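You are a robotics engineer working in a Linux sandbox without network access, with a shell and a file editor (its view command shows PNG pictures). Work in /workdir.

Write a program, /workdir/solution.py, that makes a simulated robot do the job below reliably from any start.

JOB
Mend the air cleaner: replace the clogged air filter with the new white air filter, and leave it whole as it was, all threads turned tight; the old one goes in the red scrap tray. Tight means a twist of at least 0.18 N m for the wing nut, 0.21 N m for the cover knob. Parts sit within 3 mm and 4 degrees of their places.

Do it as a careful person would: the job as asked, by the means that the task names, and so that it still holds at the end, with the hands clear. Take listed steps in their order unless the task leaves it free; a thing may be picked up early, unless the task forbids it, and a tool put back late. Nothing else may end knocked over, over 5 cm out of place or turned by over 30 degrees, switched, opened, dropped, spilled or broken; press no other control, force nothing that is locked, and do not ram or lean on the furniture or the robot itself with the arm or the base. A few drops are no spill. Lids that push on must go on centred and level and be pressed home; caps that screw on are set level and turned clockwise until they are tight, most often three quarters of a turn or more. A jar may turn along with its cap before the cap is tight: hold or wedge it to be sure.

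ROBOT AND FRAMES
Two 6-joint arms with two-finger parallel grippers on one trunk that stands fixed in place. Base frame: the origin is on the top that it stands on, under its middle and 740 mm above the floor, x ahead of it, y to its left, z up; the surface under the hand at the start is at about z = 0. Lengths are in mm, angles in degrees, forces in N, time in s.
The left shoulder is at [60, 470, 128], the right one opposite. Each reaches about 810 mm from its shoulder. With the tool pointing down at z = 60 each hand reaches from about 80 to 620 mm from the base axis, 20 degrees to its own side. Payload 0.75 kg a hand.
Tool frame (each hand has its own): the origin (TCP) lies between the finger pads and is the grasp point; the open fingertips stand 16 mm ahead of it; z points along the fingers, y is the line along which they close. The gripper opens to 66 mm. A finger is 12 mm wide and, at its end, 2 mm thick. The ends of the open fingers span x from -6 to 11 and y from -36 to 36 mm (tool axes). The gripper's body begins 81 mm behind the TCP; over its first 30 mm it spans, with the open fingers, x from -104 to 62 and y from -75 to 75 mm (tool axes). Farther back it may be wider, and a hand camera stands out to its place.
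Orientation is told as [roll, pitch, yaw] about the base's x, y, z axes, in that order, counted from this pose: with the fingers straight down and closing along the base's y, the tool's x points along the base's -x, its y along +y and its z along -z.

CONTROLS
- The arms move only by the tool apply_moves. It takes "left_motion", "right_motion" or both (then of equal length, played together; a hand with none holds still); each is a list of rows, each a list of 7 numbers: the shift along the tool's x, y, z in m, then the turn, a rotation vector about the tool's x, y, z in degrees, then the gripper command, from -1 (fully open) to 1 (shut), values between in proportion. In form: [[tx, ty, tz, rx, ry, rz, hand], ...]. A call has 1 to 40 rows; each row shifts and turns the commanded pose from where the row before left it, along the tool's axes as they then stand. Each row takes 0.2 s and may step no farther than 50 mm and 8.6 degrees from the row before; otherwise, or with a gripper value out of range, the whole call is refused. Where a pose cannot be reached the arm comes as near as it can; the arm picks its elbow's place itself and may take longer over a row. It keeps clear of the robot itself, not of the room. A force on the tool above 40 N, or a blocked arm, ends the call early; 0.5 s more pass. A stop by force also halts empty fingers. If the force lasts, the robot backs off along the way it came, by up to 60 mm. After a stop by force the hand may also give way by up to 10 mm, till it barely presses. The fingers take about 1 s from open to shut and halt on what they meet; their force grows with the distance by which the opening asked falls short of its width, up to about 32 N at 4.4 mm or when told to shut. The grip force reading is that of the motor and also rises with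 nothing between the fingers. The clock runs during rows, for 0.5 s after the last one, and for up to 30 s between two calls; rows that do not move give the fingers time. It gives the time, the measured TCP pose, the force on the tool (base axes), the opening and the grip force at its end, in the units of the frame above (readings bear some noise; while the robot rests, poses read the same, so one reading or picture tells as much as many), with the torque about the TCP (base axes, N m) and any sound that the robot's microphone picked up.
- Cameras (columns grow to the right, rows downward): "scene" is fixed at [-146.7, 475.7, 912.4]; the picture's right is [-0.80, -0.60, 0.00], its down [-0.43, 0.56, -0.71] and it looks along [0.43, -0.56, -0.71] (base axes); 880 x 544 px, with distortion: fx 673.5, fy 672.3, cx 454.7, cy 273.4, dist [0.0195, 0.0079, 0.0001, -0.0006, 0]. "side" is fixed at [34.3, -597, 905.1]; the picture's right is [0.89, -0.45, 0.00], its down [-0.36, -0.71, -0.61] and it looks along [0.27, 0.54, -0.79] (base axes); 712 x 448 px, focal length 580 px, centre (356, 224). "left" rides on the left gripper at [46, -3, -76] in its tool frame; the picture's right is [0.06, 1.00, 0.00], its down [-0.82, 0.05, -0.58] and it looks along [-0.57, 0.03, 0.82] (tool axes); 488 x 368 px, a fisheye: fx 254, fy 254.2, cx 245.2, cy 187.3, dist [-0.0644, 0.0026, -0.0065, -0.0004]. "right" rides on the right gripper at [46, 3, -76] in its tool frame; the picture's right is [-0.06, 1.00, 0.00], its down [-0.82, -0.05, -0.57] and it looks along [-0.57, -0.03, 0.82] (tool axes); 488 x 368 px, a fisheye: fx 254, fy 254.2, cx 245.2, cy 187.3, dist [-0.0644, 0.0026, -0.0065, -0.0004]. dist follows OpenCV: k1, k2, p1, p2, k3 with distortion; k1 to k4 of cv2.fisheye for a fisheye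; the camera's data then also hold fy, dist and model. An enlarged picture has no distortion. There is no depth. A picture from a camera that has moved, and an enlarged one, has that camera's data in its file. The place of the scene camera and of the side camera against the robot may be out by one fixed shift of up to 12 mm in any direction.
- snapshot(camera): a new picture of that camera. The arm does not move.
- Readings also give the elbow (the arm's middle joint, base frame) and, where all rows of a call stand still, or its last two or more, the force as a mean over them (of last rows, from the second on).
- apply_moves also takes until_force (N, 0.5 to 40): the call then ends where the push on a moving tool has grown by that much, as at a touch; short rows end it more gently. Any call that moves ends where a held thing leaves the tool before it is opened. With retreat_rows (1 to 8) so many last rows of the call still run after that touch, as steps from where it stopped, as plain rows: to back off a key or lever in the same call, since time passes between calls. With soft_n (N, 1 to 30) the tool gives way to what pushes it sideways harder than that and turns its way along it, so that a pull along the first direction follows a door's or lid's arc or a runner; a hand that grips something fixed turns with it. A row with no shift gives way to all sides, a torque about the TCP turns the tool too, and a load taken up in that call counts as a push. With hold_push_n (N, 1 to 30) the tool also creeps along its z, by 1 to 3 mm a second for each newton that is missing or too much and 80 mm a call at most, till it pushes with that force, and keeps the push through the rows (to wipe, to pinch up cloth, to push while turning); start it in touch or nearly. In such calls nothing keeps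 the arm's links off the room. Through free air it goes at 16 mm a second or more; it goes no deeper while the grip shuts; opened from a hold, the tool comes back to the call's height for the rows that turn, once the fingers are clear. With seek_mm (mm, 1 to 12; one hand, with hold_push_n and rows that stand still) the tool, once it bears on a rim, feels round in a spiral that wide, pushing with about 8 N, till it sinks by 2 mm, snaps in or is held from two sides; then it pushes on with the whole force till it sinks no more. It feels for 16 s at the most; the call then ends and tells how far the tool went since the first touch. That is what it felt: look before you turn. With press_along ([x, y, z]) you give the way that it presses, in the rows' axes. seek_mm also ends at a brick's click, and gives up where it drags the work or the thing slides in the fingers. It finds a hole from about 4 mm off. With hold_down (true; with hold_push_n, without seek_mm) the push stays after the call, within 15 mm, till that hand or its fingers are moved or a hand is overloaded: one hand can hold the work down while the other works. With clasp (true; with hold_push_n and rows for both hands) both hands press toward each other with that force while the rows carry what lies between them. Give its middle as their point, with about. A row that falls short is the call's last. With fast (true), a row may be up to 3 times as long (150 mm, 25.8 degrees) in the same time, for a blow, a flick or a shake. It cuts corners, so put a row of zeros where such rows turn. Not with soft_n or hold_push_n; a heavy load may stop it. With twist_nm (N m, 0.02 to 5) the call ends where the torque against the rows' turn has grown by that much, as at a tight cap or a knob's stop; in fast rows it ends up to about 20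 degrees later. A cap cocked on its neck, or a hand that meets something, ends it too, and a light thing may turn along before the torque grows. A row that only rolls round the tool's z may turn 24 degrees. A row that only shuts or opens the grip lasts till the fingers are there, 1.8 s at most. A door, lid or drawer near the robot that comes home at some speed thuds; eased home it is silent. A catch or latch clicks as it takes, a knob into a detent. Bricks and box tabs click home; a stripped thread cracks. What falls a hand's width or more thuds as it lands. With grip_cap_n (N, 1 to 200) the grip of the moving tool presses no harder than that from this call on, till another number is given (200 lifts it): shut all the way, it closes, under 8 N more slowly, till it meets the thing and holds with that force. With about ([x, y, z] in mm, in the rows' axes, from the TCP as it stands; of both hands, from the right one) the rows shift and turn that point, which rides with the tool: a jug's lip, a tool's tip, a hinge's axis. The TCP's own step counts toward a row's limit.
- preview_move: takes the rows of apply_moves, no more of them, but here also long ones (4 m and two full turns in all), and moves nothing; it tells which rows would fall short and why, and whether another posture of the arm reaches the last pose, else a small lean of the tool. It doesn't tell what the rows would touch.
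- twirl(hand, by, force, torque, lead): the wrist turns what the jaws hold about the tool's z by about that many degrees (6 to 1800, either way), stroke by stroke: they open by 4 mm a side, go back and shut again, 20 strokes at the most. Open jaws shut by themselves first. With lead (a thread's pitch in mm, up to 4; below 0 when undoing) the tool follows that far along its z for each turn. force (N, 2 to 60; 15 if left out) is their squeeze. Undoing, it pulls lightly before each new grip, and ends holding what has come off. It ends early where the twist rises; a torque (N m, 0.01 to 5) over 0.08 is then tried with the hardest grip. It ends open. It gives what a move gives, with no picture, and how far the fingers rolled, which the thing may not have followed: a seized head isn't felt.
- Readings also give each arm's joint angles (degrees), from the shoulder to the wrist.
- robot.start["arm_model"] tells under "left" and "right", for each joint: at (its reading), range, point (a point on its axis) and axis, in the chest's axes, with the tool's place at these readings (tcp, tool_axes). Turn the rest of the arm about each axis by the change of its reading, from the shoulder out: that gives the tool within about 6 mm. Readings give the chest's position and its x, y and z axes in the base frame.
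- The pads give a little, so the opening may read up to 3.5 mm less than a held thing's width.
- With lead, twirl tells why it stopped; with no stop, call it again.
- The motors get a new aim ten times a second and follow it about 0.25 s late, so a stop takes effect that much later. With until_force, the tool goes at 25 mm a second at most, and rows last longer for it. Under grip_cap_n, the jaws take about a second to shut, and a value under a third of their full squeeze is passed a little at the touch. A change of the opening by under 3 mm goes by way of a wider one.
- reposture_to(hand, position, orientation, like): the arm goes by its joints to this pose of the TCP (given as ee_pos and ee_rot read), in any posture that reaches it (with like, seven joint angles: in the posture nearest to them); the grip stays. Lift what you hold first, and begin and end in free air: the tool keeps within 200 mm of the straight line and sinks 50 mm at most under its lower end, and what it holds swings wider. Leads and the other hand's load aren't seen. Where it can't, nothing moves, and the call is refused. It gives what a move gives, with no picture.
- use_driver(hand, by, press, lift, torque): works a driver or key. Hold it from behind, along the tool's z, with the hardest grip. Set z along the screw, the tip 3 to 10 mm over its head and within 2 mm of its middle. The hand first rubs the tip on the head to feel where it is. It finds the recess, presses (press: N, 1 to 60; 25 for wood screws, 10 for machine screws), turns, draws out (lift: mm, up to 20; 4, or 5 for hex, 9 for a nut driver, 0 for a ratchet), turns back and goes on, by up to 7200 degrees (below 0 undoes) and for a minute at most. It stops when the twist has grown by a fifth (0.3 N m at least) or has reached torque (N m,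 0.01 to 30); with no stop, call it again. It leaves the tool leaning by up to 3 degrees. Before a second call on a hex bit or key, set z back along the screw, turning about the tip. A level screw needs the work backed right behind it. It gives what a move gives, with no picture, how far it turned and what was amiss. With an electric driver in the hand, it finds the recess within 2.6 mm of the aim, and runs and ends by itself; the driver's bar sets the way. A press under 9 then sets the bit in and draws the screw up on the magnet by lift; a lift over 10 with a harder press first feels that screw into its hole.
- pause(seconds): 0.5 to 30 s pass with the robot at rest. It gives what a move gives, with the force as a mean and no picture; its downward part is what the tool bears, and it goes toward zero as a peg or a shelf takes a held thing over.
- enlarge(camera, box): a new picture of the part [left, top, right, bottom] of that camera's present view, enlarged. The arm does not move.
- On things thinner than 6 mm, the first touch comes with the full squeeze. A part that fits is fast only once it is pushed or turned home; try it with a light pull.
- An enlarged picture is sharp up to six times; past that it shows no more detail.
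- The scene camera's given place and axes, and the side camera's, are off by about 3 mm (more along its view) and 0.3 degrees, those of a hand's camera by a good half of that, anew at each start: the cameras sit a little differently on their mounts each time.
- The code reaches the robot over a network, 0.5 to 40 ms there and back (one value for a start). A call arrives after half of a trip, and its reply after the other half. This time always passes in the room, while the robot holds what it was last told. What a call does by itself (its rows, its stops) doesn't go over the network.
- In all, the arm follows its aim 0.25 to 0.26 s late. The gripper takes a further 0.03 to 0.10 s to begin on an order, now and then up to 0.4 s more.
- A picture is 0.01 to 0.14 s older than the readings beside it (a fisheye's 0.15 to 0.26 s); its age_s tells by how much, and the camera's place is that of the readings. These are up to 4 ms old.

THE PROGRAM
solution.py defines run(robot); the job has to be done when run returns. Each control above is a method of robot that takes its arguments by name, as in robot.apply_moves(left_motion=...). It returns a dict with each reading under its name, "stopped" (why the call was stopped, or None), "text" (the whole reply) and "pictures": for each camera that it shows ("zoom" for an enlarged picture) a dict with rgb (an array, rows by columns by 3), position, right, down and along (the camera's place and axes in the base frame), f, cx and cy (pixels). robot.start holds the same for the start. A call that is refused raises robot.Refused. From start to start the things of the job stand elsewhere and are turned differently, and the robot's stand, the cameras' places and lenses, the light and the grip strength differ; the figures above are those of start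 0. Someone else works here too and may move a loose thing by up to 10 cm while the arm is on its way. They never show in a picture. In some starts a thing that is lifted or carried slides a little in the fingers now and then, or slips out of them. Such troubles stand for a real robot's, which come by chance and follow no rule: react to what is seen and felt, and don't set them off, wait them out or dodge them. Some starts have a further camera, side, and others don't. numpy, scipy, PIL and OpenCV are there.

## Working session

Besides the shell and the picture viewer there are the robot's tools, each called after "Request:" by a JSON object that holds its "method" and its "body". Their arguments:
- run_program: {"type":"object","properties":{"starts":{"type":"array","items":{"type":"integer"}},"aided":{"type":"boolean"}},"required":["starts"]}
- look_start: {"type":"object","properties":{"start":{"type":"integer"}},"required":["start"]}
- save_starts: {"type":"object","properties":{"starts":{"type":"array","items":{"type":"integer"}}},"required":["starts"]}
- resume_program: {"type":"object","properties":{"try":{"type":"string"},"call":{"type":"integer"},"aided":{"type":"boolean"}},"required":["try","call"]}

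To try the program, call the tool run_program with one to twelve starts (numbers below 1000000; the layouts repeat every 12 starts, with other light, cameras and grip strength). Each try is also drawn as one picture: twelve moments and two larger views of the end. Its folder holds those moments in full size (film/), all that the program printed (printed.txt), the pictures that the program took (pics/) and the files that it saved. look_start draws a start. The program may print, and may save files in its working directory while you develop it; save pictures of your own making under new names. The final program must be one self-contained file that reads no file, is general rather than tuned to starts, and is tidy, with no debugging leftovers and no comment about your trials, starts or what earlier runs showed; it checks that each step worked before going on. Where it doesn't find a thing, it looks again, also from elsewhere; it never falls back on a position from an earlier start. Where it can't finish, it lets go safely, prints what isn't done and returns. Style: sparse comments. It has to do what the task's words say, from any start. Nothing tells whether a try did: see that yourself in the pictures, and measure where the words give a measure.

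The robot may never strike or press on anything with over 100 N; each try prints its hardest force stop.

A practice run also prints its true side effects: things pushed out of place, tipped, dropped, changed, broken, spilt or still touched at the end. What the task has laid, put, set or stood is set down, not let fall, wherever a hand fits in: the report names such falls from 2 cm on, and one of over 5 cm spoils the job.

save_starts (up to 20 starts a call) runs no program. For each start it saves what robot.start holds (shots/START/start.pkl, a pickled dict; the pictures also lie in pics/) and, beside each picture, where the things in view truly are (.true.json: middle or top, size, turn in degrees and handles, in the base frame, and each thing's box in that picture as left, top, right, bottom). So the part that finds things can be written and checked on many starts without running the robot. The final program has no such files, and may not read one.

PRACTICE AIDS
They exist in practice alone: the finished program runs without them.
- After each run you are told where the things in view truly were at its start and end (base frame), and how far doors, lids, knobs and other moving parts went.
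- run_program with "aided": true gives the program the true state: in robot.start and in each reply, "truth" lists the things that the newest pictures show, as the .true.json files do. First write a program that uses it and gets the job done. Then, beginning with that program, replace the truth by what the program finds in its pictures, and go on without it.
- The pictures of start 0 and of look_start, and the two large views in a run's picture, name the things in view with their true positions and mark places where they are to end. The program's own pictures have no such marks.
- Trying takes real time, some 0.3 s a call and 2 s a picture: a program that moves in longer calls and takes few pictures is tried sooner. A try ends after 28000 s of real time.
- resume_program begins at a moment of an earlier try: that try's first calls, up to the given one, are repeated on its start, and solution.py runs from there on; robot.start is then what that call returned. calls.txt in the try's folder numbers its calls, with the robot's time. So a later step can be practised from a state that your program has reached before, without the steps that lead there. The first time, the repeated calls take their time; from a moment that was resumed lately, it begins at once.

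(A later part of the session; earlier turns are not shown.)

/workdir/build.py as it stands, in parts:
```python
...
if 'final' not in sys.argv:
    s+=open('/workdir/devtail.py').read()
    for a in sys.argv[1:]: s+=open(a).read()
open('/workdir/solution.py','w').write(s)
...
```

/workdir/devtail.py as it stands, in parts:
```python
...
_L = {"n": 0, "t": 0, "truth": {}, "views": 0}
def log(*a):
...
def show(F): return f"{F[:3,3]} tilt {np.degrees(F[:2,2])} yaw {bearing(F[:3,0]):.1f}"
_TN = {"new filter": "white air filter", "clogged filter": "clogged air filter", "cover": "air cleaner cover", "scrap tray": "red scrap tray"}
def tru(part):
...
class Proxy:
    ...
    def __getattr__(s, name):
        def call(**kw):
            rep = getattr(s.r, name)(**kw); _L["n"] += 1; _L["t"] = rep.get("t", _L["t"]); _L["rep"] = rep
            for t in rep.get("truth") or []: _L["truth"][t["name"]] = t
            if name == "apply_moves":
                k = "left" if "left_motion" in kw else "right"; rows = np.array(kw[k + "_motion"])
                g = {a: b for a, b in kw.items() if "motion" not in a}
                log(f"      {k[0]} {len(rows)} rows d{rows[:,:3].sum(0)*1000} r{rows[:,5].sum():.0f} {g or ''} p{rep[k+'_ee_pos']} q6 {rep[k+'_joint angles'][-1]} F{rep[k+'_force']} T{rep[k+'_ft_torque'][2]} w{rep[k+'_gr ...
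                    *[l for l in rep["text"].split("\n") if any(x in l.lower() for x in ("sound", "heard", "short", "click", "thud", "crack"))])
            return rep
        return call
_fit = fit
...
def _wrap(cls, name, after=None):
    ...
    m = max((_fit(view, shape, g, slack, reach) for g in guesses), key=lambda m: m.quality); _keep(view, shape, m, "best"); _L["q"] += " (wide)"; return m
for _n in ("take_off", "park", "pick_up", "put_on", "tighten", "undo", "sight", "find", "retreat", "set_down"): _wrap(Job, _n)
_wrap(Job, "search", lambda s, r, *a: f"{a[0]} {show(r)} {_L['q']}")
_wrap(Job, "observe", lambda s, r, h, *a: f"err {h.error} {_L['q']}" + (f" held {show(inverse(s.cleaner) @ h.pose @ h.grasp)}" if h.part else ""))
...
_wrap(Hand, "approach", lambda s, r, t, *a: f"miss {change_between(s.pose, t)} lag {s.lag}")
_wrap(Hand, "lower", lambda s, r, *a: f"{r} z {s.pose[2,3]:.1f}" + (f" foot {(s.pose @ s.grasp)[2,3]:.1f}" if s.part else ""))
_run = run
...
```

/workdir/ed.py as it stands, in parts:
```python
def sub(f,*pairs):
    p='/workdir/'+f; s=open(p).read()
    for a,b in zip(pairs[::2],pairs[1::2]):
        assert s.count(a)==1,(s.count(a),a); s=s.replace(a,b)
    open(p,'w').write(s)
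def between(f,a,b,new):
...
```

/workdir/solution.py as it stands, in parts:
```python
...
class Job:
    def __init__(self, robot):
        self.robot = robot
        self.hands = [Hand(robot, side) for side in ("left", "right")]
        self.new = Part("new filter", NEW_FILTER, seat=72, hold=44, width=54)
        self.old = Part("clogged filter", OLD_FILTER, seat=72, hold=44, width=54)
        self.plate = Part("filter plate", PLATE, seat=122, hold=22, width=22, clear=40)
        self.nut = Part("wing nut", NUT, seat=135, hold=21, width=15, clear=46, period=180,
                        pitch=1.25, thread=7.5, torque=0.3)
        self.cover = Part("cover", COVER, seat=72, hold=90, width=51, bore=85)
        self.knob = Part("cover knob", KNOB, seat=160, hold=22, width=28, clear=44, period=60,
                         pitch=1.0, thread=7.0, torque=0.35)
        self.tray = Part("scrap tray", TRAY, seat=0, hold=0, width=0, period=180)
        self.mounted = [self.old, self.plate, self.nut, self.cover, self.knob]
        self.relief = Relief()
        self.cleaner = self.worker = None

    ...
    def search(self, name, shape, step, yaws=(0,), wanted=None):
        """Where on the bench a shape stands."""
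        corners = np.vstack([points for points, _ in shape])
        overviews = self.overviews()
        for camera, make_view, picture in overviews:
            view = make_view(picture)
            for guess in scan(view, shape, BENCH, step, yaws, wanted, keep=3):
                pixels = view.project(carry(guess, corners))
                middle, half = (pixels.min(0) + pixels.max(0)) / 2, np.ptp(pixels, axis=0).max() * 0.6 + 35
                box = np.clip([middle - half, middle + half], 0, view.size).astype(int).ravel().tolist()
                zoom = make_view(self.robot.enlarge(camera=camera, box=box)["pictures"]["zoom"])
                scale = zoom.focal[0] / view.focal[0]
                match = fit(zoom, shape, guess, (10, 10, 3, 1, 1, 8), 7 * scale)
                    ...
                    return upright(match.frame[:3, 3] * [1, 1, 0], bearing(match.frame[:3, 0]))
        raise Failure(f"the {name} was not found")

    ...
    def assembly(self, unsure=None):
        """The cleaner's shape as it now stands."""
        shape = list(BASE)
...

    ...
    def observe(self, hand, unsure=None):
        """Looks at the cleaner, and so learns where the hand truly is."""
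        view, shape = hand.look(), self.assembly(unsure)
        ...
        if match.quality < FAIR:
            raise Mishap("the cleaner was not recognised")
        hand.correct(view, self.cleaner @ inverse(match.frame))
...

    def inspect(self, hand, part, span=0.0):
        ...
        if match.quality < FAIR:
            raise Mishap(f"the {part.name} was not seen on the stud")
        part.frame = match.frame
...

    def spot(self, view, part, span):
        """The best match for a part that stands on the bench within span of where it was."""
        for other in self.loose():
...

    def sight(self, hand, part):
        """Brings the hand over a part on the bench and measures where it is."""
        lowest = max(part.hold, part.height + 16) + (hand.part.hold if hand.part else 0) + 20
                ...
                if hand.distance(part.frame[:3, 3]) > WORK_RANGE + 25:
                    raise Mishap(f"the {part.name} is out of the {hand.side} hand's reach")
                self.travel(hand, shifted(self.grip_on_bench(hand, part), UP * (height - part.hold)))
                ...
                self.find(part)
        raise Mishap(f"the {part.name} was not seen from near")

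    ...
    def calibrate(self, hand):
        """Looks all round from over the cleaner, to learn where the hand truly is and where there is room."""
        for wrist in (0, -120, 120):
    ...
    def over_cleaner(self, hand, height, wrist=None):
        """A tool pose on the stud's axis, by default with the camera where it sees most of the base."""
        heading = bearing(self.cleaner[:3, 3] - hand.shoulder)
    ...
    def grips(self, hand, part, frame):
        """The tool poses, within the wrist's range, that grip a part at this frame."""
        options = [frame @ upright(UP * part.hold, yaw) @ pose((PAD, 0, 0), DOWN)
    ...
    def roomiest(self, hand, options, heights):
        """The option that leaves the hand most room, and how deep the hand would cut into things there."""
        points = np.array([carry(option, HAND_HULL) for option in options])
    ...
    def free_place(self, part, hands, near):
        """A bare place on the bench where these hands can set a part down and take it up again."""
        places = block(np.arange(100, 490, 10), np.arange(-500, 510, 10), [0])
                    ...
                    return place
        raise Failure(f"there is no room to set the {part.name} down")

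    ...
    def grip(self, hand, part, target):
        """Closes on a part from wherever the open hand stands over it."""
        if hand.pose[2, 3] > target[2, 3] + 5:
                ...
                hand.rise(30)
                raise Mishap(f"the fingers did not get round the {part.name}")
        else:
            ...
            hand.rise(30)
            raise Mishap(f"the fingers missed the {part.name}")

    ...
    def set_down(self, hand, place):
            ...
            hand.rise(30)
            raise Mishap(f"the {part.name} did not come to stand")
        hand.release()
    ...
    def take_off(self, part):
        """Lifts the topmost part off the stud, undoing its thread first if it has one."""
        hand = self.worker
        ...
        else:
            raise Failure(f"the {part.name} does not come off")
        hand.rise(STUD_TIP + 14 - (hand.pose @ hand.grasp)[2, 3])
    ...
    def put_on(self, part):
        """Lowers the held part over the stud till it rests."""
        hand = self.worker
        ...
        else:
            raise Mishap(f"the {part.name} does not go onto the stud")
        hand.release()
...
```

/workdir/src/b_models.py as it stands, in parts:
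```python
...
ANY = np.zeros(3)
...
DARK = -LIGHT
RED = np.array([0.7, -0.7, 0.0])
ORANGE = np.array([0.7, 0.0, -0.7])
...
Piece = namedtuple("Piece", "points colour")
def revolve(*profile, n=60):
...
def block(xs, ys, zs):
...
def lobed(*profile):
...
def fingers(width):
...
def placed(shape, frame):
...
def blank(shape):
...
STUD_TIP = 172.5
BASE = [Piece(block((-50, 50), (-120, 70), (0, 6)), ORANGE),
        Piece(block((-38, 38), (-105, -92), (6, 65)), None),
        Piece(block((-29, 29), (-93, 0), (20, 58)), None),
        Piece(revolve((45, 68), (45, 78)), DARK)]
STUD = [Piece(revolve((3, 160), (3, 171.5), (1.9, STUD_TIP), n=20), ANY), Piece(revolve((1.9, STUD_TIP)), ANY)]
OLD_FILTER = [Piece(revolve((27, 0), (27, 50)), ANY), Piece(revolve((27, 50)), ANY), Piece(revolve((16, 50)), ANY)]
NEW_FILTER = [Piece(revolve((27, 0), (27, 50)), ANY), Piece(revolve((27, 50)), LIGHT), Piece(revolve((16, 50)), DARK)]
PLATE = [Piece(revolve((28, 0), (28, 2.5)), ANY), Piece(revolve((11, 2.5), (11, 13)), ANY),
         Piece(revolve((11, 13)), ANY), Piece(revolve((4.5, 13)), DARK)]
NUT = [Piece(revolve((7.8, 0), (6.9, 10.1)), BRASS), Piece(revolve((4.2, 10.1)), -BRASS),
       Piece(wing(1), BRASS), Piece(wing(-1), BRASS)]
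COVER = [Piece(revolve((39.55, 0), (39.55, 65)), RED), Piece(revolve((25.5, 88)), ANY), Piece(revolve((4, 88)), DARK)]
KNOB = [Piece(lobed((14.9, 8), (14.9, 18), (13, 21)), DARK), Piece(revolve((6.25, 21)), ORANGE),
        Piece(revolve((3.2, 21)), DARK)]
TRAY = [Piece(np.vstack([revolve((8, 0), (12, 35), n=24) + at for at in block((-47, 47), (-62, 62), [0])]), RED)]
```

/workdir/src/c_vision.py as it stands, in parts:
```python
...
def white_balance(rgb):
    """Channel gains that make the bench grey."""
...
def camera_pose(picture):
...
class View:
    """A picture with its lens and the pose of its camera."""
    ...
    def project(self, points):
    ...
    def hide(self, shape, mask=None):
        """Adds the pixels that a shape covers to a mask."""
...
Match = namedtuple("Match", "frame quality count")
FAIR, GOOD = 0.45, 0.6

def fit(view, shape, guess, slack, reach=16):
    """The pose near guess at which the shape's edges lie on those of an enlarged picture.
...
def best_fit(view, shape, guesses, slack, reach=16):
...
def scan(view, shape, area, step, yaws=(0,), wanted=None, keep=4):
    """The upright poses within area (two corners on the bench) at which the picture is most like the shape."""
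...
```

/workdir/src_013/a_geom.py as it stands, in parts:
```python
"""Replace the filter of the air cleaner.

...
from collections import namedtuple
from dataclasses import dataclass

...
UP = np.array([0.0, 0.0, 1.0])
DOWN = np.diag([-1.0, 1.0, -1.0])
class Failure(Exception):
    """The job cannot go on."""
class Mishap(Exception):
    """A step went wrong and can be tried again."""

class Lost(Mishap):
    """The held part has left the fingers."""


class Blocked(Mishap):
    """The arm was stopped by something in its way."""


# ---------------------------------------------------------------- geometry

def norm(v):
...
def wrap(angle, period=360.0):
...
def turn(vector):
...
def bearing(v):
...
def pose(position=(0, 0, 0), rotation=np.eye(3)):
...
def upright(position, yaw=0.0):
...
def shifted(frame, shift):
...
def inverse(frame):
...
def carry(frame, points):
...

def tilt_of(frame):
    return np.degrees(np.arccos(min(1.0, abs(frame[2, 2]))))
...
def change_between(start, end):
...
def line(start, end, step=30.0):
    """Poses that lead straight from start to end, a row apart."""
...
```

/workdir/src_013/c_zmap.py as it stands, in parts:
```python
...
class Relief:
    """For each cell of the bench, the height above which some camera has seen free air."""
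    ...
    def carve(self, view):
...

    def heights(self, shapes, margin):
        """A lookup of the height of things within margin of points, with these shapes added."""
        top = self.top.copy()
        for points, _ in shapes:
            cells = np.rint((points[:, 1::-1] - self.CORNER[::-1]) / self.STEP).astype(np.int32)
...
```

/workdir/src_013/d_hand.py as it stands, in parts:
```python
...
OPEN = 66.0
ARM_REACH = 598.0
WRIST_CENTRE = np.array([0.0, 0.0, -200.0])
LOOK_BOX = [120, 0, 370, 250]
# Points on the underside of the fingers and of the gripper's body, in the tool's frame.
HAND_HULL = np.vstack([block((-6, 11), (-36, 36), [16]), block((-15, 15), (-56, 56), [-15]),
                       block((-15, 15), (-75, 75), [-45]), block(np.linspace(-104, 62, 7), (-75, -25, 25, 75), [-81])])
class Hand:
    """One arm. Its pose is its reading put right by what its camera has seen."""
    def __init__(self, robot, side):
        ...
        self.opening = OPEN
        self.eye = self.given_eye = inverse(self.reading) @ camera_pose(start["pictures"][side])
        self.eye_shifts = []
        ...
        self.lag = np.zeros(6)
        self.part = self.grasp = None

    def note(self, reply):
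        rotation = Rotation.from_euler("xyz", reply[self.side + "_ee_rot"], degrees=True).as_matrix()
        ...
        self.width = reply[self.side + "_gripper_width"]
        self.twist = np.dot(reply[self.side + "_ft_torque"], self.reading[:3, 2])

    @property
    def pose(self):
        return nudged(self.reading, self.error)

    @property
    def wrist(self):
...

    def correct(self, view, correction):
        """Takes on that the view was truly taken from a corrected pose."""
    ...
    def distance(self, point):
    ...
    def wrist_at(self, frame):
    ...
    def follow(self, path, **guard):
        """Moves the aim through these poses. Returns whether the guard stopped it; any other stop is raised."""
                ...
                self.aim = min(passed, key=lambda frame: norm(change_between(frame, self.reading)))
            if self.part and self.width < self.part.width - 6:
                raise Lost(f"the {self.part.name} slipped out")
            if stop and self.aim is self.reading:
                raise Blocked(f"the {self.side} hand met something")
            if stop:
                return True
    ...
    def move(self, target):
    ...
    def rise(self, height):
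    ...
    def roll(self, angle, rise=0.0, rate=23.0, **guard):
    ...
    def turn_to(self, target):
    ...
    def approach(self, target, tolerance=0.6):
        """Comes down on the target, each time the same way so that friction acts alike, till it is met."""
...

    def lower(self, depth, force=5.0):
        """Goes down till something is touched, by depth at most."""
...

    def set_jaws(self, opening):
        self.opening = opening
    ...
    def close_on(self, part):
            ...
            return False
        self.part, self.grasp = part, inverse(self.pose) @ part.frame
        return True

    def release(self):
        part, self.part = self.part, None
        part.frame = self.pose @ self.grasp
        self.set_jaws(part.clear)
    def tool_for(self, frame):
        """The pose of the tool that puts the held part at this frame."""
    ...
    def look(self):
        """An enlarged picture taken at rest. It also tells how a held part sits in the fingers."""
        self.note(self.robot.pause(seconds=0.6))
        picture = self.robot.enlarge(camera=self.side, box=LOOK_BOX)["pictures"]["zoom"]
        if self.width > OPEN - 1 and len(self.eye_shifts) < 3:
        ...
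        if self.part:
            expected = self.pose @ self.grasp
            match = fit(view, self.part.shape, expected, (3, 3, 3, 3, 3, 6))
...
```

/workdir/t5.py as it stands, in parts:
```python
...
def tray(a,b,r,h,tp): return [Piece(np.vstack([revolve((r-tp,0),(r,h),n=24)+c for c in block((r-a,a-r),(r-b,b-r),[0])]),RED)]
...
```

```bash
cd /workdir && python3 - <<'EOF'
from ed import *
between('src/b_models.py','PLATE = [','NUT = [','''PLATE = [Piece(revolve((28, 0), (28, 2)), ANY), Piece(revolve((11, 2), (11, 13)), ANY),
         Piece(revolve((11, 13)), ANY), Piece(revolve((4.5, 13)), ANY)]
''')
between('src/b_models.py','COVER = [','TRAY = [','''COVER = [Piece(revolve((39.9, 0), (39.9, 64), (36.5, 68)), RED), Piece(revolve((39.9, 64)), ANY),
         Piece(revolve((26, 67.5), (26, 86.7), (24.5, 88)), ANY), Piece(revolve((4, 88)), DARK)]
KNOB = [Piece(lobed((14.9, 8.6), (14.8, 18.3), (12.7, 21)), ANY), Piece(revolve((6.25, 21)), ORANGE),
        Piece(revolve((3.2, 21)), DARK)]
''')
sub('src/b_models.py','0.074 *','0.08 *')
sub('src/a_geom.py','''class Lost(Mishap):
    """The held part has left the fingers."""


class Blocked(Mishap):
    """The arm was stopped by something in its way."""


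''','')
sub('src/c_vision.py','FAIR, GOOD = 0.45, 0.6','FAIR, GOOD, SURE = 0.45, 0.6, 0.78')
sub('src/c_zmap.py','''    def heights(self, shapes, margin):
        """A lookup of the height of things within margin of points, with these shapes added."""
        top = self.top.copy()
''','''    def occupy(self, place, radius, height):
        near = norm((self.cells - place)[..., :2]) < radius
        self.top[near] = np.maximum(self.top[near], height)

    def heights(self, shapes, margin):
        """A lookup of the height of things within margin of points, with these shapes added."""
        top = self.top.copy()
''')

sub('src/d_hand.py','''        self.part = self.grasp = None
''','''        self.part = self.grasp = None
        self.girth, self.slipped = 0.0, False
''',
'''        self.twist = np.dot(reply[self.side + "_ft_torque"], self.reading[:3, 2])
''','''        self.twist = -np.dot(reply[self.side + "_ft_torque"], self.reading[:3, 2])

    def rest(self, seconds=0.6):
        self.note(self.robot.pause(seconds=seconds))
''',
'''    def correct(self''','''    @property
    def held(self):
        return self.pose @ self.grasp

    def correct(self''',
'''            if self.part and self.width < self.part.width - 6:
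                raise Lost(f"the {self.part.name} slipped out")
            if stop and self.aim is self.reading:
                raise Blocked(f"the {self.side} hand met something")
''','''            if self.part and self.width < self.girth - 5:
                self.slipped = True
                raise Mishap(f"the {self.part.name} slipped")
            if stop and "asked" not in stop:
                raise Mishap(f"the {self.side} hand was stopped")
''',
'self.note(self.robot.pause(seconds=0.6))\n        picture','self.rest()\n        picture')
between('src/d_hand.py','    def lower(self','    def set_jaws','''    def feel(self, rise, force=5.0):
        """Goes up or down by so much. Returns whether something held it back on the way."""
        goal = self.pose[2, 3] + rise
        for _ in range(6):
            before = self.pose[2, 3]
            if (goal - before) * np.sign(rise) < 0.8:
                break
            end = shifted(self.aim, UP * (goal - before))
            if self.follow([*line(self.aim, end, 5), end], until_force=force) and abs(before - self.pose[2, 3]) < 1:
                return True
        return False

    def twist_to(self, torque):
        """Turns on in small steps till the wrist reads this torque at rest. Returns the highest reading."""
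        highest = 0.0
        while highest < torque and self.wrist < 165:
            self.roll(4)
            self.rest()
            if self.twist < highest - 0.1:
                break
            highest = max(highest, self.twist)
        return highest

''')
sub('src/d_hand.py','''        self.part, self.grasp = part, inverse(self.pose) @ part.frame
''','''        self.part, self.grasp, self.girth = part, inverse(self.pose) @ part.frame, self.width
''','part.frame = self.pose @ self.grasp','part.frame = self.held')
between('src/d_hand.py','''            expected = self.pose @ self.grasp''',None,'''            shape = self.part.shape
            match = fit(view, shape, self.held, (3, 3, 3, 2, 2, 6))
            if match.quality < SURE:
                yaws = (-25, 0, 25) if self.part.period else (0,)
                slid = [self.pose @ pose((0, 0, z), turn((0, lean, 0))) @ self.grasp @ upright((0, 0, 0), yaw)
                        for z in (0, 5, 10) for lean in (-8, 0, 8) for yaw in yaws]
                other = best_fit(view, shape, slid, (4, 4, 4, 5, 5, 8), 20)
                match = other if other.quality > match.quality + 0.04 else match
            if match.quality >= FAIR:
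                self.grasp = inverse(self.pose) @ match.frame
            view.hide(placed(shape, self.held))
        return view

''')
EOF
cat > src/e_job.py <<'EOF'

# ---------------------------------------------------------------- the job

@dataclass(eq=False)
class Part:
    name: str
    shape: list
    seat: float = 0         # height of its foot in the cleaner
    hold: float = 0         # height of the TCP above its foot
    width: float = 0        # between the fingers
    clear: float = OPEN     # opening of the fingers that clears it
    period: float = 0       # angle after which it is gripped alike; 0 if round
    bore: float = 0         # height above its foot at which its hole meets the stud
    pitch: float = 0
    thread: float = 0       # how far it rises before its thread lets go
    torque: float = 0       # what the wrist must read when it is tight, friction included
    frame: np.ndarray = None

    @property
    def height(self):
        return max(points[:, 2].max() for points, _ in self.shape)

    @property
    def radius(self):
        return max(norm(points[:, :2]).max() for points, _ in self.shape)

    def yaws(self, step):
        return np.arange(0, self.period or 1, step)


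BENCH = ((-60, -600), (600, 600))
WORK_RANGE = 565.0
# Below this height a loose thing may be in the way.
TALLEST = 100.0
# The middle of the fingers lies this far from the TCP along the tool's x.
PAD = 2.0


class Job:
    def __init__(self, robot):
        self.robot = robot
        self.hands = [Hand(robot, side) for side in ("left", "right")]
        self.new = Part("new filter", NEW_FILTER, seat=72, hold=44, width=54)
        self.old = Part("clogged filter", OLD_FILTER, seat=72, hold=44, width=54)
        self.plate = Part("filter plate", PLATE, seat=122, hold=22, width=22, clear=40)
        self.nut = Part("wing nut", NUT, seat=135, hold=21, width=15, clear=46, period=180,
                        pitch=1.25, thread=7.5, torque=0.33)
        self.cover = Part("cover", COVER, seat=72, hold=90, width=51, bore=85)
        self.knob = Part("cover knob", KNOB, seat=160, hold=22, width=28, clear=44, period=60,
                         pitch=1.0, thread=7.0, torque=0.37)
        self.tray = Part("scrap tray", TRAY, period=180)
        fittings = [self.plate, self.nut, self.cover, self.knob]
        self.mounted = [self.old, *fittings]
        self.todo = [*((self.remove, part) for part in fittings[::-1]), (self.scrap, self.old),
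                     *((self.install, part) for part in (self.new, *fittings))]
        self.relief = Relief()
        self.cleaner = self.worker = self.fallen = None

    # ---- finding things

    def overviews(self):
        """Pictures of the bench, each with a way to make views: from the fixed cameras, then from the hands."""
        for camera in ("scene", "side"):
            if camera in self.robot.start["pictures"]:
                picture = self.robot.snapshot(camera=camera)["pictures"][camera]
                gains = white_balance(picture["rgb"])
                yield camera, picture, lambda shot: View(shot, gains, camera_pose(shot))
        for swing_in, reach in ((65, 330), (30, 260), (95, 280)):
            for hand in self.hands:
                yaw = -swing_in * np.sign(hand.shoulder[1])
                self.travel(hand, upright(hand.shoulder * [1, 1, 0], yaw) @ pose((reach, 0, 320), DOWN))
                hand.rest()
                yield hand.side, self.robot.snapshot(camera=hand.side)["pictures"][hand.side], hand.view

    def search(self, name, shape, step, yaws=(0,), wanted=None, unlike=None):
        """Where on the bench a shape stands. Any other place is preferred to the frame unlike."""
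        corners = np.vstack([points for points, _ in shape])
        found = []
        for camera, picture, make_view in self.overviews():
            view = make_view(picture)
            for guess in scan(view, shape, BENCH, step, yaws, wanted, keep=3):
                pixels = view.project(carry(guess, corners))
                middle, half = (pixels.min(0) + pixels.max(0)) / 2, np.ptp(pixels, axis=0).max() * 0.6 + 35
                box = np.clip([middle - half, middle + half], 0, view.size).astype(int).ravel().tolist()
                zoom = make_view(self.robot.enlarge(camera=camera, box=box)["pictures"]["zoom"])
                match = fit(zoom, shape, guess, (10, 10, 3, 1, 1, 8), 7 * zoom.focal[0] / view.focal[0])
                if match.quality > FAIR:
                    found.append(upright(match.frame[:3, 3] * [1, 1, 0], bearing(match.frame[:3, 0])))
                    if unlike is None or apart(found[-1], unlike) > 25:
                        return found[-1]
        if found:
            return found[0]
        raise Failure(f"the {name} was not found")

    def find(self, part):
        wanted = RED if part in (self.tray, self.cover) else None
        step = np.clip(part.radius / 8, 2.5, 9)
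        part.frame = self.search(part.name, part.shape, step, part.yaws(15), wanted, part.frame)

    def assembly(self, unsure=None):
        """The cleaner's shape as it now stands."""
        shape = list(BASE)
        for part in self.mounted:
            if part not in self.in_hand():
                frame = upright(UP * part.seat) if part.frame is None else inverse(self.cleaner) @ part.frame
                shape += placed(blank(part.shape) if part is unsure else part.shape, frame)
        return shape if self.knob in self.mounted else shape + STUD

    def observe(self, hand, unsure=None):
        """Looks at the cleaner, and so learns where the hand truly is."""
        view, shape = hand.look(), self.assembly(unsure)
        match = fit(view, shape, self.cleaner, (3, 3, 3, 1, 1, 1), 12)
        if match.quality < GOOD:
            eye = pose(view.frame[:3, 3])
            guesses = [eye @ pose(rotation=turn(tilt)) @ inverse(eye) @ self.cleaner
                       for tilt in block(range(-9, 10, 3), range(-9, 10, 3), [0])]
            match = best_fit(view, shape, [match.frame, *guesses], (15, 15, 10, 4, 4, 6), 20)
        if match.quality < FAIR:
            raise Mishap("the cleaner was not recognised")
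        hand.correct(view, self.cleaner @ inverse(match.frame))
        return view

    def inspect(self, hand, part):
        """Measures the topmost part on the stud. Returns how well it was seen."""
        view = self.observe(hand, unsure=part)
        if part is not self.knob:
            stud = revolve((3, part.frame[2, 3] + 0.6 * part.height), (3, STUD_TIP))
            view.hide(placed([Piece(stud, None)], self.cleaner))
        slack = (1, 1, 3, 1, 1, 10) if part.pitch else (2, 2, 3, 2, 2, 10)
        match = fit(view, part.shape, part.frame, slack, 12)
        if match.quality < SURE:
            guesses = [self.on_stud(part.seat + gap, yaw) for gap in (0, 4, 8) for yaw in part.yaws(15)]
            match = max(match, best_fit(view, part.shape, guesses, slack), key=lambda found: found.quality)
        if match.quality >= FAIR:
            part.frame = match.frame
        return match.quality

    def gap(self, hand, part):
        """How far the topmost part stands above its seat."""
        if self.inspect(hand, part) < FAIR:
            raise Mishap(f"the {part.name} was not seen on the stud")
        return part.frame[2, 3] - part.seat

    def spot(self, view, part, span):
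        """The best match for a part that stands on the bench within span of where it was."""
        for other in self.loose():
            if apart(other.frame, part.frame) > other.radius:
                view.hide(placed(other.shape, other.frame))
        slack = (8, 8, 4, 2, 2, 10)
        match = fit(view, part.shape, part.frame, slack)
        if match.quality < SURE:
            area = part.frame[:2, 3] + [[-span], [span]]
            guesses = scan(view, part.shape, area, np.clip(part.radius / 9, 2, 7), part.yaws(15))
            match = best_fit(view, part.shape, [match.frame, *guesses], slack)
        return match

    def sight(self, hand, part):
        """Brings the hand over a part on the bench and measures where it is."""
        lowest = max(part.hold, part.height + 16) + (hand.part.hold if hand.part else 0) + 20
        for _ in range(3):
            for height, span in ((lowest + part.radius / 2, 40), (lowest + 130, 125)):
                if hand.distance(part.frame[:3, 3]) > WORK_RANGE + 25:
                    raise Mishap(f"the {part.name} is out of the {hand.side} hand's reach")
                self.travel(hand, shifted(self.grip_on_bench(hand, part), UP * (height - part.hold)))
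                match = self.spot(hand.look(), part, span)
                if match.quality > GOOD:
                    moved = apart(match.frame, part.frame)
                    part.frame = match.frame
                    if span < 100 and moved < 30:
                        return
                    break
            else:
                self.retreat(hand)
                self.find(part)
        raise Mishap(f"the {part.name} was not seen from near")

    def survey(self):
        for camera in ("scene", "side"):
            picture = self.robot.start["pictures"].get(camera)
            if picture:
                self.relief.carve(View(picture, white_balance(picture["rgb"]), camera_pose(picture)))
        self.cleaner = self.search("air cleaner", self.assembly(), 7, range(0, 360, 15), RED)
        for part in self.mounted:
            part.frame = self.cleaner @ upright(UP * part.seat)
        self.find(self.new)
        self.find(self.tray)
        self.worker = self.nearest(self.cleaner)
        self.calibrate(self.worker)

    def calibrate(self, hand):
        """Looks all round from over the cleaner, to learn where the hand truly is and where there is room."""
        for wrist in (0, -120, 120):
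            self.travel(hand, self.over_cleaner(hand, 235, wrist))
            self.observe(hand)
            self.relief.carve(hand.view(self.robot.snapshot(camera=hand.side)["pictures"][hand.side]))

    # ---- getting about

    def nearest(self, frame):
        return min(self.hands, key=lambda hand: hand.distance(frame[:3, 3]))

    def other(self, hand):
        return self.hands[hand is self.hands[0]]

    def in_hand(self):
        return [hand.part for hand in self.hands]

    def loose(self):
        parts = (self.tray, self.new, self.old, self.plate, self.nut, self.cover, self.knob)
        return [part for part in parts if part.frame is not None and part not in self.mounted + self.in_hand()]

    def heights(self, margin, without=None):
        shapes = [placed(part.shape, part.frame) for part in self.loose() if part is not without]
        if self.cleaner is not None:
            shapes.append(placed(self.assembly(), self.cleaner))
        return self.relief.heights(sum(shapes, []), margin)

    def travel(self, hand, target):
        """Goes to the target over whatever lies between, with the other hand out of the way."""
        if apart(self.other(hand).pose, self.other(hand).home) > 40:
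            self.retreat(self.other(hand))
        start, end = hand.pose[:3, 3], target[:3, 3]
        foot = -hand.part.hold if hand.part else -16
        if apart(hand.pose, target) > 25 or abs(hand.wrist_at(target) - hand.wrist) > 30:
            underside = revolve((0, foot), (20, foot), (40, foot), (60, 15), (80, 45), (100, 81), (128, 81), n=24)
            swept = np.linspace(start, end, 40)[:, None] * [1, 1, 0] + underside
            level = np.clip((self.heights(10)(swept) - underside[:, 2]).max() + 20, TALLEST - foot, 300)
            if start[2] < level - 3:
                hand.move(shifted(hand.pose, UP * (level - start[2])))
            above = shifted(target, UP * max(0, max(level, start[2] - 60) - end[2]))
            hand.turn_to(above)
            hand.move(above)
        unsure = min(TALLEST - foot, hand.pose[2, 3]) - end[2]
        hand.move(shifted(target, UP * max(unsure, 0)))
        if unsure > 0 and hand.feel(-unsure, force=8):
            self.relief.occupy(end, 40, TALLEST)
            hand.rise(40)
            raise Mishap(f"something is in the {hand.side} hand's way")

    def retreat(self, hand):
        self.travel(hand, hand.home)

    def on_stud(self, height, yaw=0.0):
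        return upright(self.cleaner[:3, 3] + UP * height, yaw)

    def over_cleaner(self, hand, height, wrist=None):
        """A tool pose on the stud's axis, by default with the camera where it sees most of the base."""
        heading = bearing(self.cleaner[:3, 3] - hand.shoulder)
        if wrist is None:
            wrist = np.clip(wrap(heading - bearing(self.cleaner[:3, 1])), -110, 110)
        return self.on_stud(height, heading - wrist) @ pose(rotation=DOWN)

    def hover(self, hand, part):
        """Brings the open hand over the topmost part on the stud."""
        hand.opening = OPEN
        self.travel(hand, self.over_cleaner(hand, max(part.seat + part.height + 40, STUD_TIP + 25)))

    def grips(self, hand, part, frame):
        """The tool poses, within the wrist's range, that grip a part at this frame."""
        options = [frame @ upright(UP * part.hold, yaw) @ pose((PAD, 0, 0), DOWN)
                   for yaw in np.arange(0, 360, part.period or 15)]
        return [grip for grip in options if abs(hand.wrist_at(grip)) < 160]

    def roomiest(self, hand, options, heights):
        """The option that leaves the hand most room, and how deep the hand would cut into things there."""
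        points = np.array([carry(option, HAND_HULL) for option in options])
        depths = np.clip(heights(points) - points[..., 2], 0, 30)[:, 4:].sum(1)
        best = np.argmin(depths + [abs(hand.wrist_at(option)) / 30 for option in options])
        return options[best], depths[best]

    def grip_on_bench(self, hand, part):
        grips = self.grips(hand, part, upright(part.frame[:3, 3], bearing(part.frame[:3, 0])))
        return self.roomiest(hand, grips, self.heights(10, without=part))[0]

    def free_place(self, part, hands, near):
        """A bare place on the bench where these hands can set a part down and take it up again."""
        places = block(np.arange(100, 490, 10), np.arange(-500, 510, 10), [0])
        for hand in hands:
            places = places[(hand.distance(places) > 220) & (hand.distance(places) < WORK_RANGE)]
        places = places[np.argsort(norm(places - near) + 0.3 * hands[0].distance(places))]
        for margin, allowed in ((40, 0), (25, 0), (10, 0), (10, 60), (5, 200)):
            around, heights = self.heights(part.radius + margin), self.heights(margin)
            for place in places[around(places) == 0][::3]:
                if all(self.roomiest(hand, self.grips(hand, part, upright(place, yaw)), heights)[1] <= allowed
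                       for hand in hands for yaw in part.yaws(60)):
                    return place
        raise Failure(f"there is no room to set the {part.name} down")

    # ---- handling parts

    def grip(self, hand, part, target):
        """Closes on a part from wherever the open hand stands over it."""
        if hand.pose[2, 3] > target[2, 3] + 5:
            above = shifted(target, UP * (part.height + 22 - part.hold))
            hand.opening = part.clear
            hand.turn_to(above)
            hand.approach(above)
            hand.feel(target[2, 3] - hand.pose[2, 3], force=8)
            if hand.pose[2, 3] > target[2, 3] + 4:
                hand.rise(30)
                raise Mishap(f"the fingers did not get round the {part.name}")
        else:
            hand.turn_to(target)
            if norm(change_between(hand.pose, target) * [1, 1, 0.7, 0.5, 0.5, 0.1]) > 1.5:
                hand.approach(target, 0.9)
        if not hand.close_on(part):
            hand.rise(30)
            raise Mishap(f"the fingers missed the {part.name}")

    def pick_up(self, hand, part):
        hand.opening = OPEN
        self.sight(hand, part)
        self.grip(hand, part, self.grip_on_bench(hand, part))
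        hand.rise(20)

    def set_down(self, hand, place):
        part = hand.part
        options = [hand.tool_for(upright(place, yaw)) for yaw in range(0, 360, 15)]
        tool = self.roomiest(hand, [o for o in options if abs(hand.wrist_at(o)) < 150], self.heights(20))[0]
        yaw = bearing((tool @ hand.grasp)[:3, 0])
        self.travel(hand, shifted(tool, UP * 45))
        hand.look()
        hand.approach(hand.tool_for(upright(place + UP * 22, yaw)), 2.5)
        if not hand.feel(-50) or hand.held[2, 3] > place[2] + 14:
            self.relief.occupy(place, 30, 30)
            hand.rise(30)
            raise Mishap(f"the {part.name} did not come to stand")
        hand.release()
        hand.rise(part.height - part.hold + 45)

    def fetch(self, hand, part):
        """Gets a loose part into this hand; the other hand brings it over if it is out of reach."""
        helper = self.other(hand)
        if part not in self.in_hand() and hand.distance(part.frame[:3, 3]) > WORK_RANGE:
            self.pick_up(helper, part)
        if helper.part is part:
            self.set_down(helper, self.free_place(part, [hand, helper], part.frame[:3, 3] * [1, 0, 0]))
        if hand.part is not part:
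            self.pick_up(hand, part)

    def grip_on_stud(self, hand, part, wrist):
        """Grips the topmost part with the wrist as near to this angle as can be."""
        centre = self.cleaner if part.pitch else part.frame
        grips = self.grips(hand, part, upright([*centre[:2, 3], part.frame[2, 3]], bearing(part.frame[:3, 0])))
        self.grip(hand, part, min(grips, key=lambda grip: abs(hand.wrist_at(grip) - wrist)))

    def undo(self, hand, part, turns):
        while turns > 0:
            self.grip_on_stud(hand, part, WRIST_SPAN)
            angle = WRIST_SPAN + hand.wrist
            hand.roll(-angle, rise=angle / 360 * part.pitch)
            hand.release()
            self.gap(hand, part)
            turns -= (angle - 25 * (part is self.nut)) / 360

    def take_off(self, part):
        """Lifts the topmost part off the stud, undoing its thread first if it has one."""
        hand = self.worker
        self.hover(hand, part)
        gap = self.gap(hand, part)
        if part.pitch:
            self.undo(hand, part, max(part.thread - max(gap, 0), 0) / part.pitch + 0.5)
        for force in (8, 11, 14):
            self.grip_on_stud(hand, part, hand.wrist_at(self.over_cleaner(hand, 0)))
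            hand.rise(4)
            if not hand.feel(10, force):
                break
            hand.rise(-4)
            hand.release()
            self.gap(hand, part)
            self.undo(hand, part, 1 if part.pitch else 0)
        else:
            raise Mishap(f"the {part.name} does not come off")
        hand.rise(STUD_TIP + 18 - hand.held[2, 3])
        self.mounted.remove(part)

    def line_up(self, hand, height, yaw, tolerance):
        """Brings the held part's foot to this height and its hole onto the stud's axis."""
        for _ in range(4):
            hand.approach(hand.tool_for(self.on_stud(height, yaw)), 0.4)
            self.observe(hand)
            if apart(hand.held @ pose(UP * hand.part.bore), self.cleaner) < tolerance and tilt_of(hand.held) < 1.2:
                break

    def put_on(self, part):
        """Lowers the held part over the stud till it rests."""
        hand = self.worker
        yaw = bearing((self.over_cleaner(hand, 0) @ hand.grasp)[:3, 0])
        self.travel(hand, hand.tool_for(self.on_stud(STUD_TIP + 25, yaw)))
        self.observe(hand)
        if part.bore:
            self.line_up(hand, STUD_TIP + 7, yaw, 3)
        height = STUD_TIP + 7 - part.bore
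        for _ in range(4):
            self.line_up(hand, height, yaw, 0.6)
            hand.feel(part.seat - height - 12)
            if hand.held[2, 3] < part.seat + part.thread + 2.5:
                hand.release()
                self.mounted.append(part)
                return
            hand.move(hand.tool_for(self.on_stud(height + 5, yaw)))
        raise Mishap(f"the {part.name} does not go onto the stud")

    def tighten(self, part):
        """Screws a part down. Returns the torque that it held, or 0 if it never came tight."""
        hand = self.worker
        turns = self.gap(hand, part) / part.pitch + 3
        while turns > 0:
            self.grip_on_stud(hand, part, -WRIST_SPAN)
            hand.rise(-2)
            angle = WRIST_SPAN - hand.wrist
            stopped = hand.roll(angle, rise=-angle / 360 * part.pitch, rate=10, twist_nm=part.torque - 0.05)
            torque = hand.twist_to(part.torque) if stopped else 0
            hand.release()
            if torque >= part.torque:
                return torque
            hand.rise(2)
            self.gap(hand, part)
            turns -= angle / 360
        return 0

    # ---- the steps; each goes on from whatever state a mishap has left

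    def remove(self, part):
        hand = self.worker
        if part in self.mounted:
            self.take_off(part)
        if hand.part:
            self.set_down(hand, self.free_place(part, [hand], self.cleaner[:3, 3]))

    def scrap(self, part):
        if part in self.mounted:
            self.take_off(part)
        hand = self.worker
        if hand.distance(self.tray.frame[:3, 3]) > WORK_RANGE:
            hand = self.nearest(self.tray.frame)
        self.fetch(hand, part)
        self.sight(hand, self.tray)
        self.set_down(hand, self.tray.frame[:3, 3] + 4 * UP)
        self.sight(hand, part)
        self.sight(hand, self.tray)
        inside = np.abs(inverse(self.tray.frame) @ part.frame)[:3, 3]
        if (inside > (40, 55, 14)).any():
            raise Mishap(f"the {part.name} is not in the tray")

    def install(self, part):
        hand = self.worker
        if part in self.mounted:
            self.hover(hand, part)
        else:
            self.fetch(hand, part)
            self.put_on(part)
        torque = self.tighten(part) if part.pitch else 0
        hand.rise(30)
        self.hover(hand, part)
        off = np.hypot(self.gap(hand, part), apart(part.frame, self.cleaner))
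        if torque < part.torque or off > 2.5 or tilt_of(part.frame) > 3:
            self.take_off(part)
            raise Mishap(f"the {part.name} did not sit right")
        print(f"{part.name}: {off:.1f} mm off its seat" + (f", tight at {torque:.2f} N m" if torque else ""))

    def recover(self):
        """Lets go of what is on the stud, and finds a part that has slipped out of the fingers."""
        for hand in self.hands:
            part = hand.part
            if hand.slipped:
                hand.rest(1.0)
                hand.girth, hand.slipped = hand.width, False
                on_stud = apart(hand.pose, self.cleaner) < 15 and hand.pose[2, 3] < STUD_TIP + 16
                if hand.width < 2 or on_stud:
                    hand.release()
                    hand.rise(25)
                    self.fallen = hand, part
            elif part in self.mounted:
                hand.feel(part.seat - hand.held[2, 3] - 5)
                hand.release()
        if self.fallen:
            self.locate(*self.fallen)
            self.fallen = None

    def locate(self, hand, part):
        """Looks for a fallen part on the stud, then on the bench."""
        yaw = bearing(part.frame[:3, 0])
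        below = upright(part.frame[:3, 3] * [1, 1, 0], yaw)
        if apart(below, self.cleaner) < 25:
            part.frame = self.on_stud(part.seat, yaw)
            self.mounted = [*(other for other in self.mounted if other is not part), part]
            self.hover(hand, part)
            if self.inspect(hand, part) > GOOD:
                return
            self.mounted.remove(part)
        part.frame = below
        if apart(below, self.cleaner) < 130:
            self.retreat(hand)
            self.find(part)
        self.sight(hand if hand.distance(part.frame[:3, 3]) < WORK_RANGE else self.other(hand), part)

    def persist(self, step, *args):
        for _ in range(6):
            try:
                self.recover()
                return step(*args)
            except Mishap as mishap:
                print(f"Trying again: {mishap}")
        raise Failure("too many tries went wrong")

    def mend(self):
        if self.worker is None:
            self.persist(self.survey)
        while self.todo:
            self.persist(*self.todo[0])
            del self.todo[0]

    def withdraw(self):
        """Sets down what is held and takes the hands clear."""
        for hand in self.hands:
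            with suppress(Failure, Mishap, self.robot.Refused):
                if hand.part and not hand.slipped and hand.part not in self.mounted:
                    self.set_down(hand, self.free_place(hand.part, [hand], hand.pose[:3, 3]))
            with suppress(Mishap, self.robot.Refused):
                if hand.part and not hand.slipped:
                    hand.feel(-hand.held[2, 3] - 10)
            if hand.part:
                hand.release()
        for hand in self.hands:
            with suppress(Mishap, self.robot.Refused):
                self.retreat(hand)


def run(robot):
    job = Job(robot)
    try:
        job.mend()
    except (Failure, robot.Refused) as failure:
        print(f"Stopped: {failure}.")
        print("Not done:", ", ".join(f"{step.__name__} the {part.name}" for step, part in job.todo))
    job.withdraw()
EOF
python3 - <<'EOF'
import sys; sys.path.insert(0,'/workdir')
from ed import *
sub('src/a_geom.py','from dataclasses','from contextlib import suppress\nfrom dataclasses',
'def tilt_of(','''def apart(a, b):
    """How far two frames lie apart, seen from above."""
    return norm((a - b)[:2, 3])


def tilt_of(''')
sub('src/d_hand.py','ARM_REACH = 598.0\n','ARM_REACH = 598.0\nWRIST_SPAN = 158.0\n','self.wrist < 165','self.wrist < WRIST_SPAN + 6')
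between('devtail.py','for _n in ("take_off"','_wrap(Job, "search"','for _n in ("take_off", "remove", "install", "scrap", "fetch", "pick_up", "put_on", "undo", "sight", "find", "retreat", "set_down", "locate", "withdraw"): _wrap(Job, _n)\n')
between('devtail.py','_wrap(Hand, "lower"',None,'''_wrap(Hand, "feel", lambda s, r, *a: f"{r} z {s.pose[2,3]:.1f}" + (f" foot {s.held[2,3]:.1f}" if s.part else ""))
_wrap(Hand, "twist_to", lambda s, r, *a: f"{r:.2f}")
_wrap(Job, "tighten", lambda s, r, p: f"{p.name} {r:.2f}")
_print = print
def print(*a): log("PRINT", *a); _print(*a)
_PARTS = ("new", "old", "plate", "nut", "cover", "knob", "tray")
_HF = ("aim", "home", "reading", "opening", "width", "twist", "eye", "eye_shifts", "gains", "error", "lag", "grasp", "girth", "slipped")
def _dump(j):
    nm = {id(getattr(j, n)): n for n in _PARTS}; st = {k: v for k, v in j.robot.start.items() if k not in ("text", "truth")}
    st["pictures"] = {c: {**p, "rgb": None} for c, p in st["pictures"].items()}
    d = dict(start=st, frames={n: getattr(j, n).frame for n in _PARTS}, mounted=[nm[id(p)] for p in j.mounted], top=np.int16(j.relief.top), cleaner=j.cleaner, worker=j.hands.index(j.worker), todo=len(j.todo),
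             hands=[{**{f: getattr(h, f) for f in _HF}, "part": nm.get(id(h.part))} for h in j.hands], n=_L["n"], fallen=j.fallen and (j.hands.index(j.fallen[0]), nm[id(j.fallen[1])]))
    os.makedirs("states", exist_ok=True); open(f"states/{_L['n']:04d}.z", "wb").write(zlib.compress(pickle.dumps(d)))
_recover, _init = Job.recover, Job.__init__
def _rec(j):
    if j.worker: _dump(j)
    _recover(j)
Job.recover = _rec
def _ini(j, robot):
    d = pickle.loads(zlib.decompress(_STATE)) if "_STATE" in globals() else None
    if d: robot.start = d["start"]
    _init(j, robot)
    if not d: return
    for n in _PARTS: getattr(j, n).frame = d["frames"][n]
    j.mounted = [getattr(j, n) for n in d["mounted"]]; j.relief.top = np.float64(d["top"]); j.cleaner = d["cleaner"]; j.worker = j.hands[d["worker"]]; j.todo = j.todo[-d["todo"]:]
    for h, s in zip(j.hands, d["hands"]): vars(h).update(s, part=s["part"] and getattr(j, s["part"]))
    j.fallen = d["fallen"] and (j.hands[d["fallen"][0]], getattr(j, d["fallen"][1])); _L["n"] = d["n"]
Job.__init__ = _ini
_run = run
def run(robot):
    t0 = time.process_time()
    try:
        (experiment if "experiment" in globals() else _run)(Proxy(robot))
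    except Exception:
        log(traceback.format_exc()); _print(traceback.format_exc().strip().split("\\n")[-1][:200])
    _print("calls", _L["n"], "t", _L["t"], "cpu", round(time.process_time() - t0))
''')
sub('devtail.py',"T{rep[k+'_ft_torque'][2]}","T{rep[k+'_ft_torque'][2]*100:.0f}",'''*[l for l in rep["text"].split("\\n") if any(x in l.lower() for x in ("sound", "heard", "short", "click", "thud", "crack"))])
''','''"")
            odd = [l for l in rep.get("text", "").split("\\n") if any(x in l.lower() for x in ("sound", "heard", "short", "click", "thud", "crack"))]
            if odd: log("NOTE", *odd)
''')
sub('build.py','for a in sys.argv[1:]: s+=open(a).read()',"for a in sys.argv[1:]: s+=f'\\n_STATE = {open(a,\"rb\").read()!r}\\n' if a.endswith('.z') else open(a).read()")
EOF
python3 build.py && cat t3.py && python3 -m pyflakes solution.py 2>&1 | head
```

```text
from dv import *
def at(z,y=0): return upright((0,0,z),y)
S=BASE+placed(COVER,at(72))+placed(KNOB,at(160,30))
AREA=((-60,-600),(620,600))
for k in range(20):
    st=pickle.load(open(f'shots/{k}/start.pkl','rb'))
    T={}
    for f in glob.glob(f'shots/{k}/pics/*.true.json'):
        for t in json.load(open(f))['things']: T[t['name']]=t
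    for cam in ('scene','side'):
        if cam not in st['pictures']: continue
        p=st['pictures'][cam]; v=View(p,white_balance(p['rgb']),camera_pose(p)); out=f'{k} {cam:5s}'
        for nm,shape,step,yaws,want,key in (('air cleaner cover',S,7,range(-180,180,15),RED,'centre'),('red scrap tray',TRAY,9,range(-90,90,15),RED,'top'),('white air filter',NEW_FILTER,4,(0,),None,'centre')):
            t=time.time(); c=scan(v,shape,AREA,step,yaws,want)
            ms=[fit(v,shape,f,(10,10,3,.5,.5,8),8) for f in c]
            d=[norm(m.frame[:2,3]-T[nm].get('top',T[nm].get('centre'))[:2]) for m in ms]
            good=[f'{m.quality:.2f}/{x:.0f}' for m,x in zip(ms,d) if x<20][:1]; bad=[m.quality for m,x in zip(ms,d) if x>=20]
            out+=f' | r{np.argmax(np.array(d+[0])<20)} {good} bad {max(bad+[0]):.2f} {time.time()-t:.1f}s'
        print(out)
print(st['arm_model']['left'] if 0 else '', st['chest position'])
python3.13: No module named pyflakes
```

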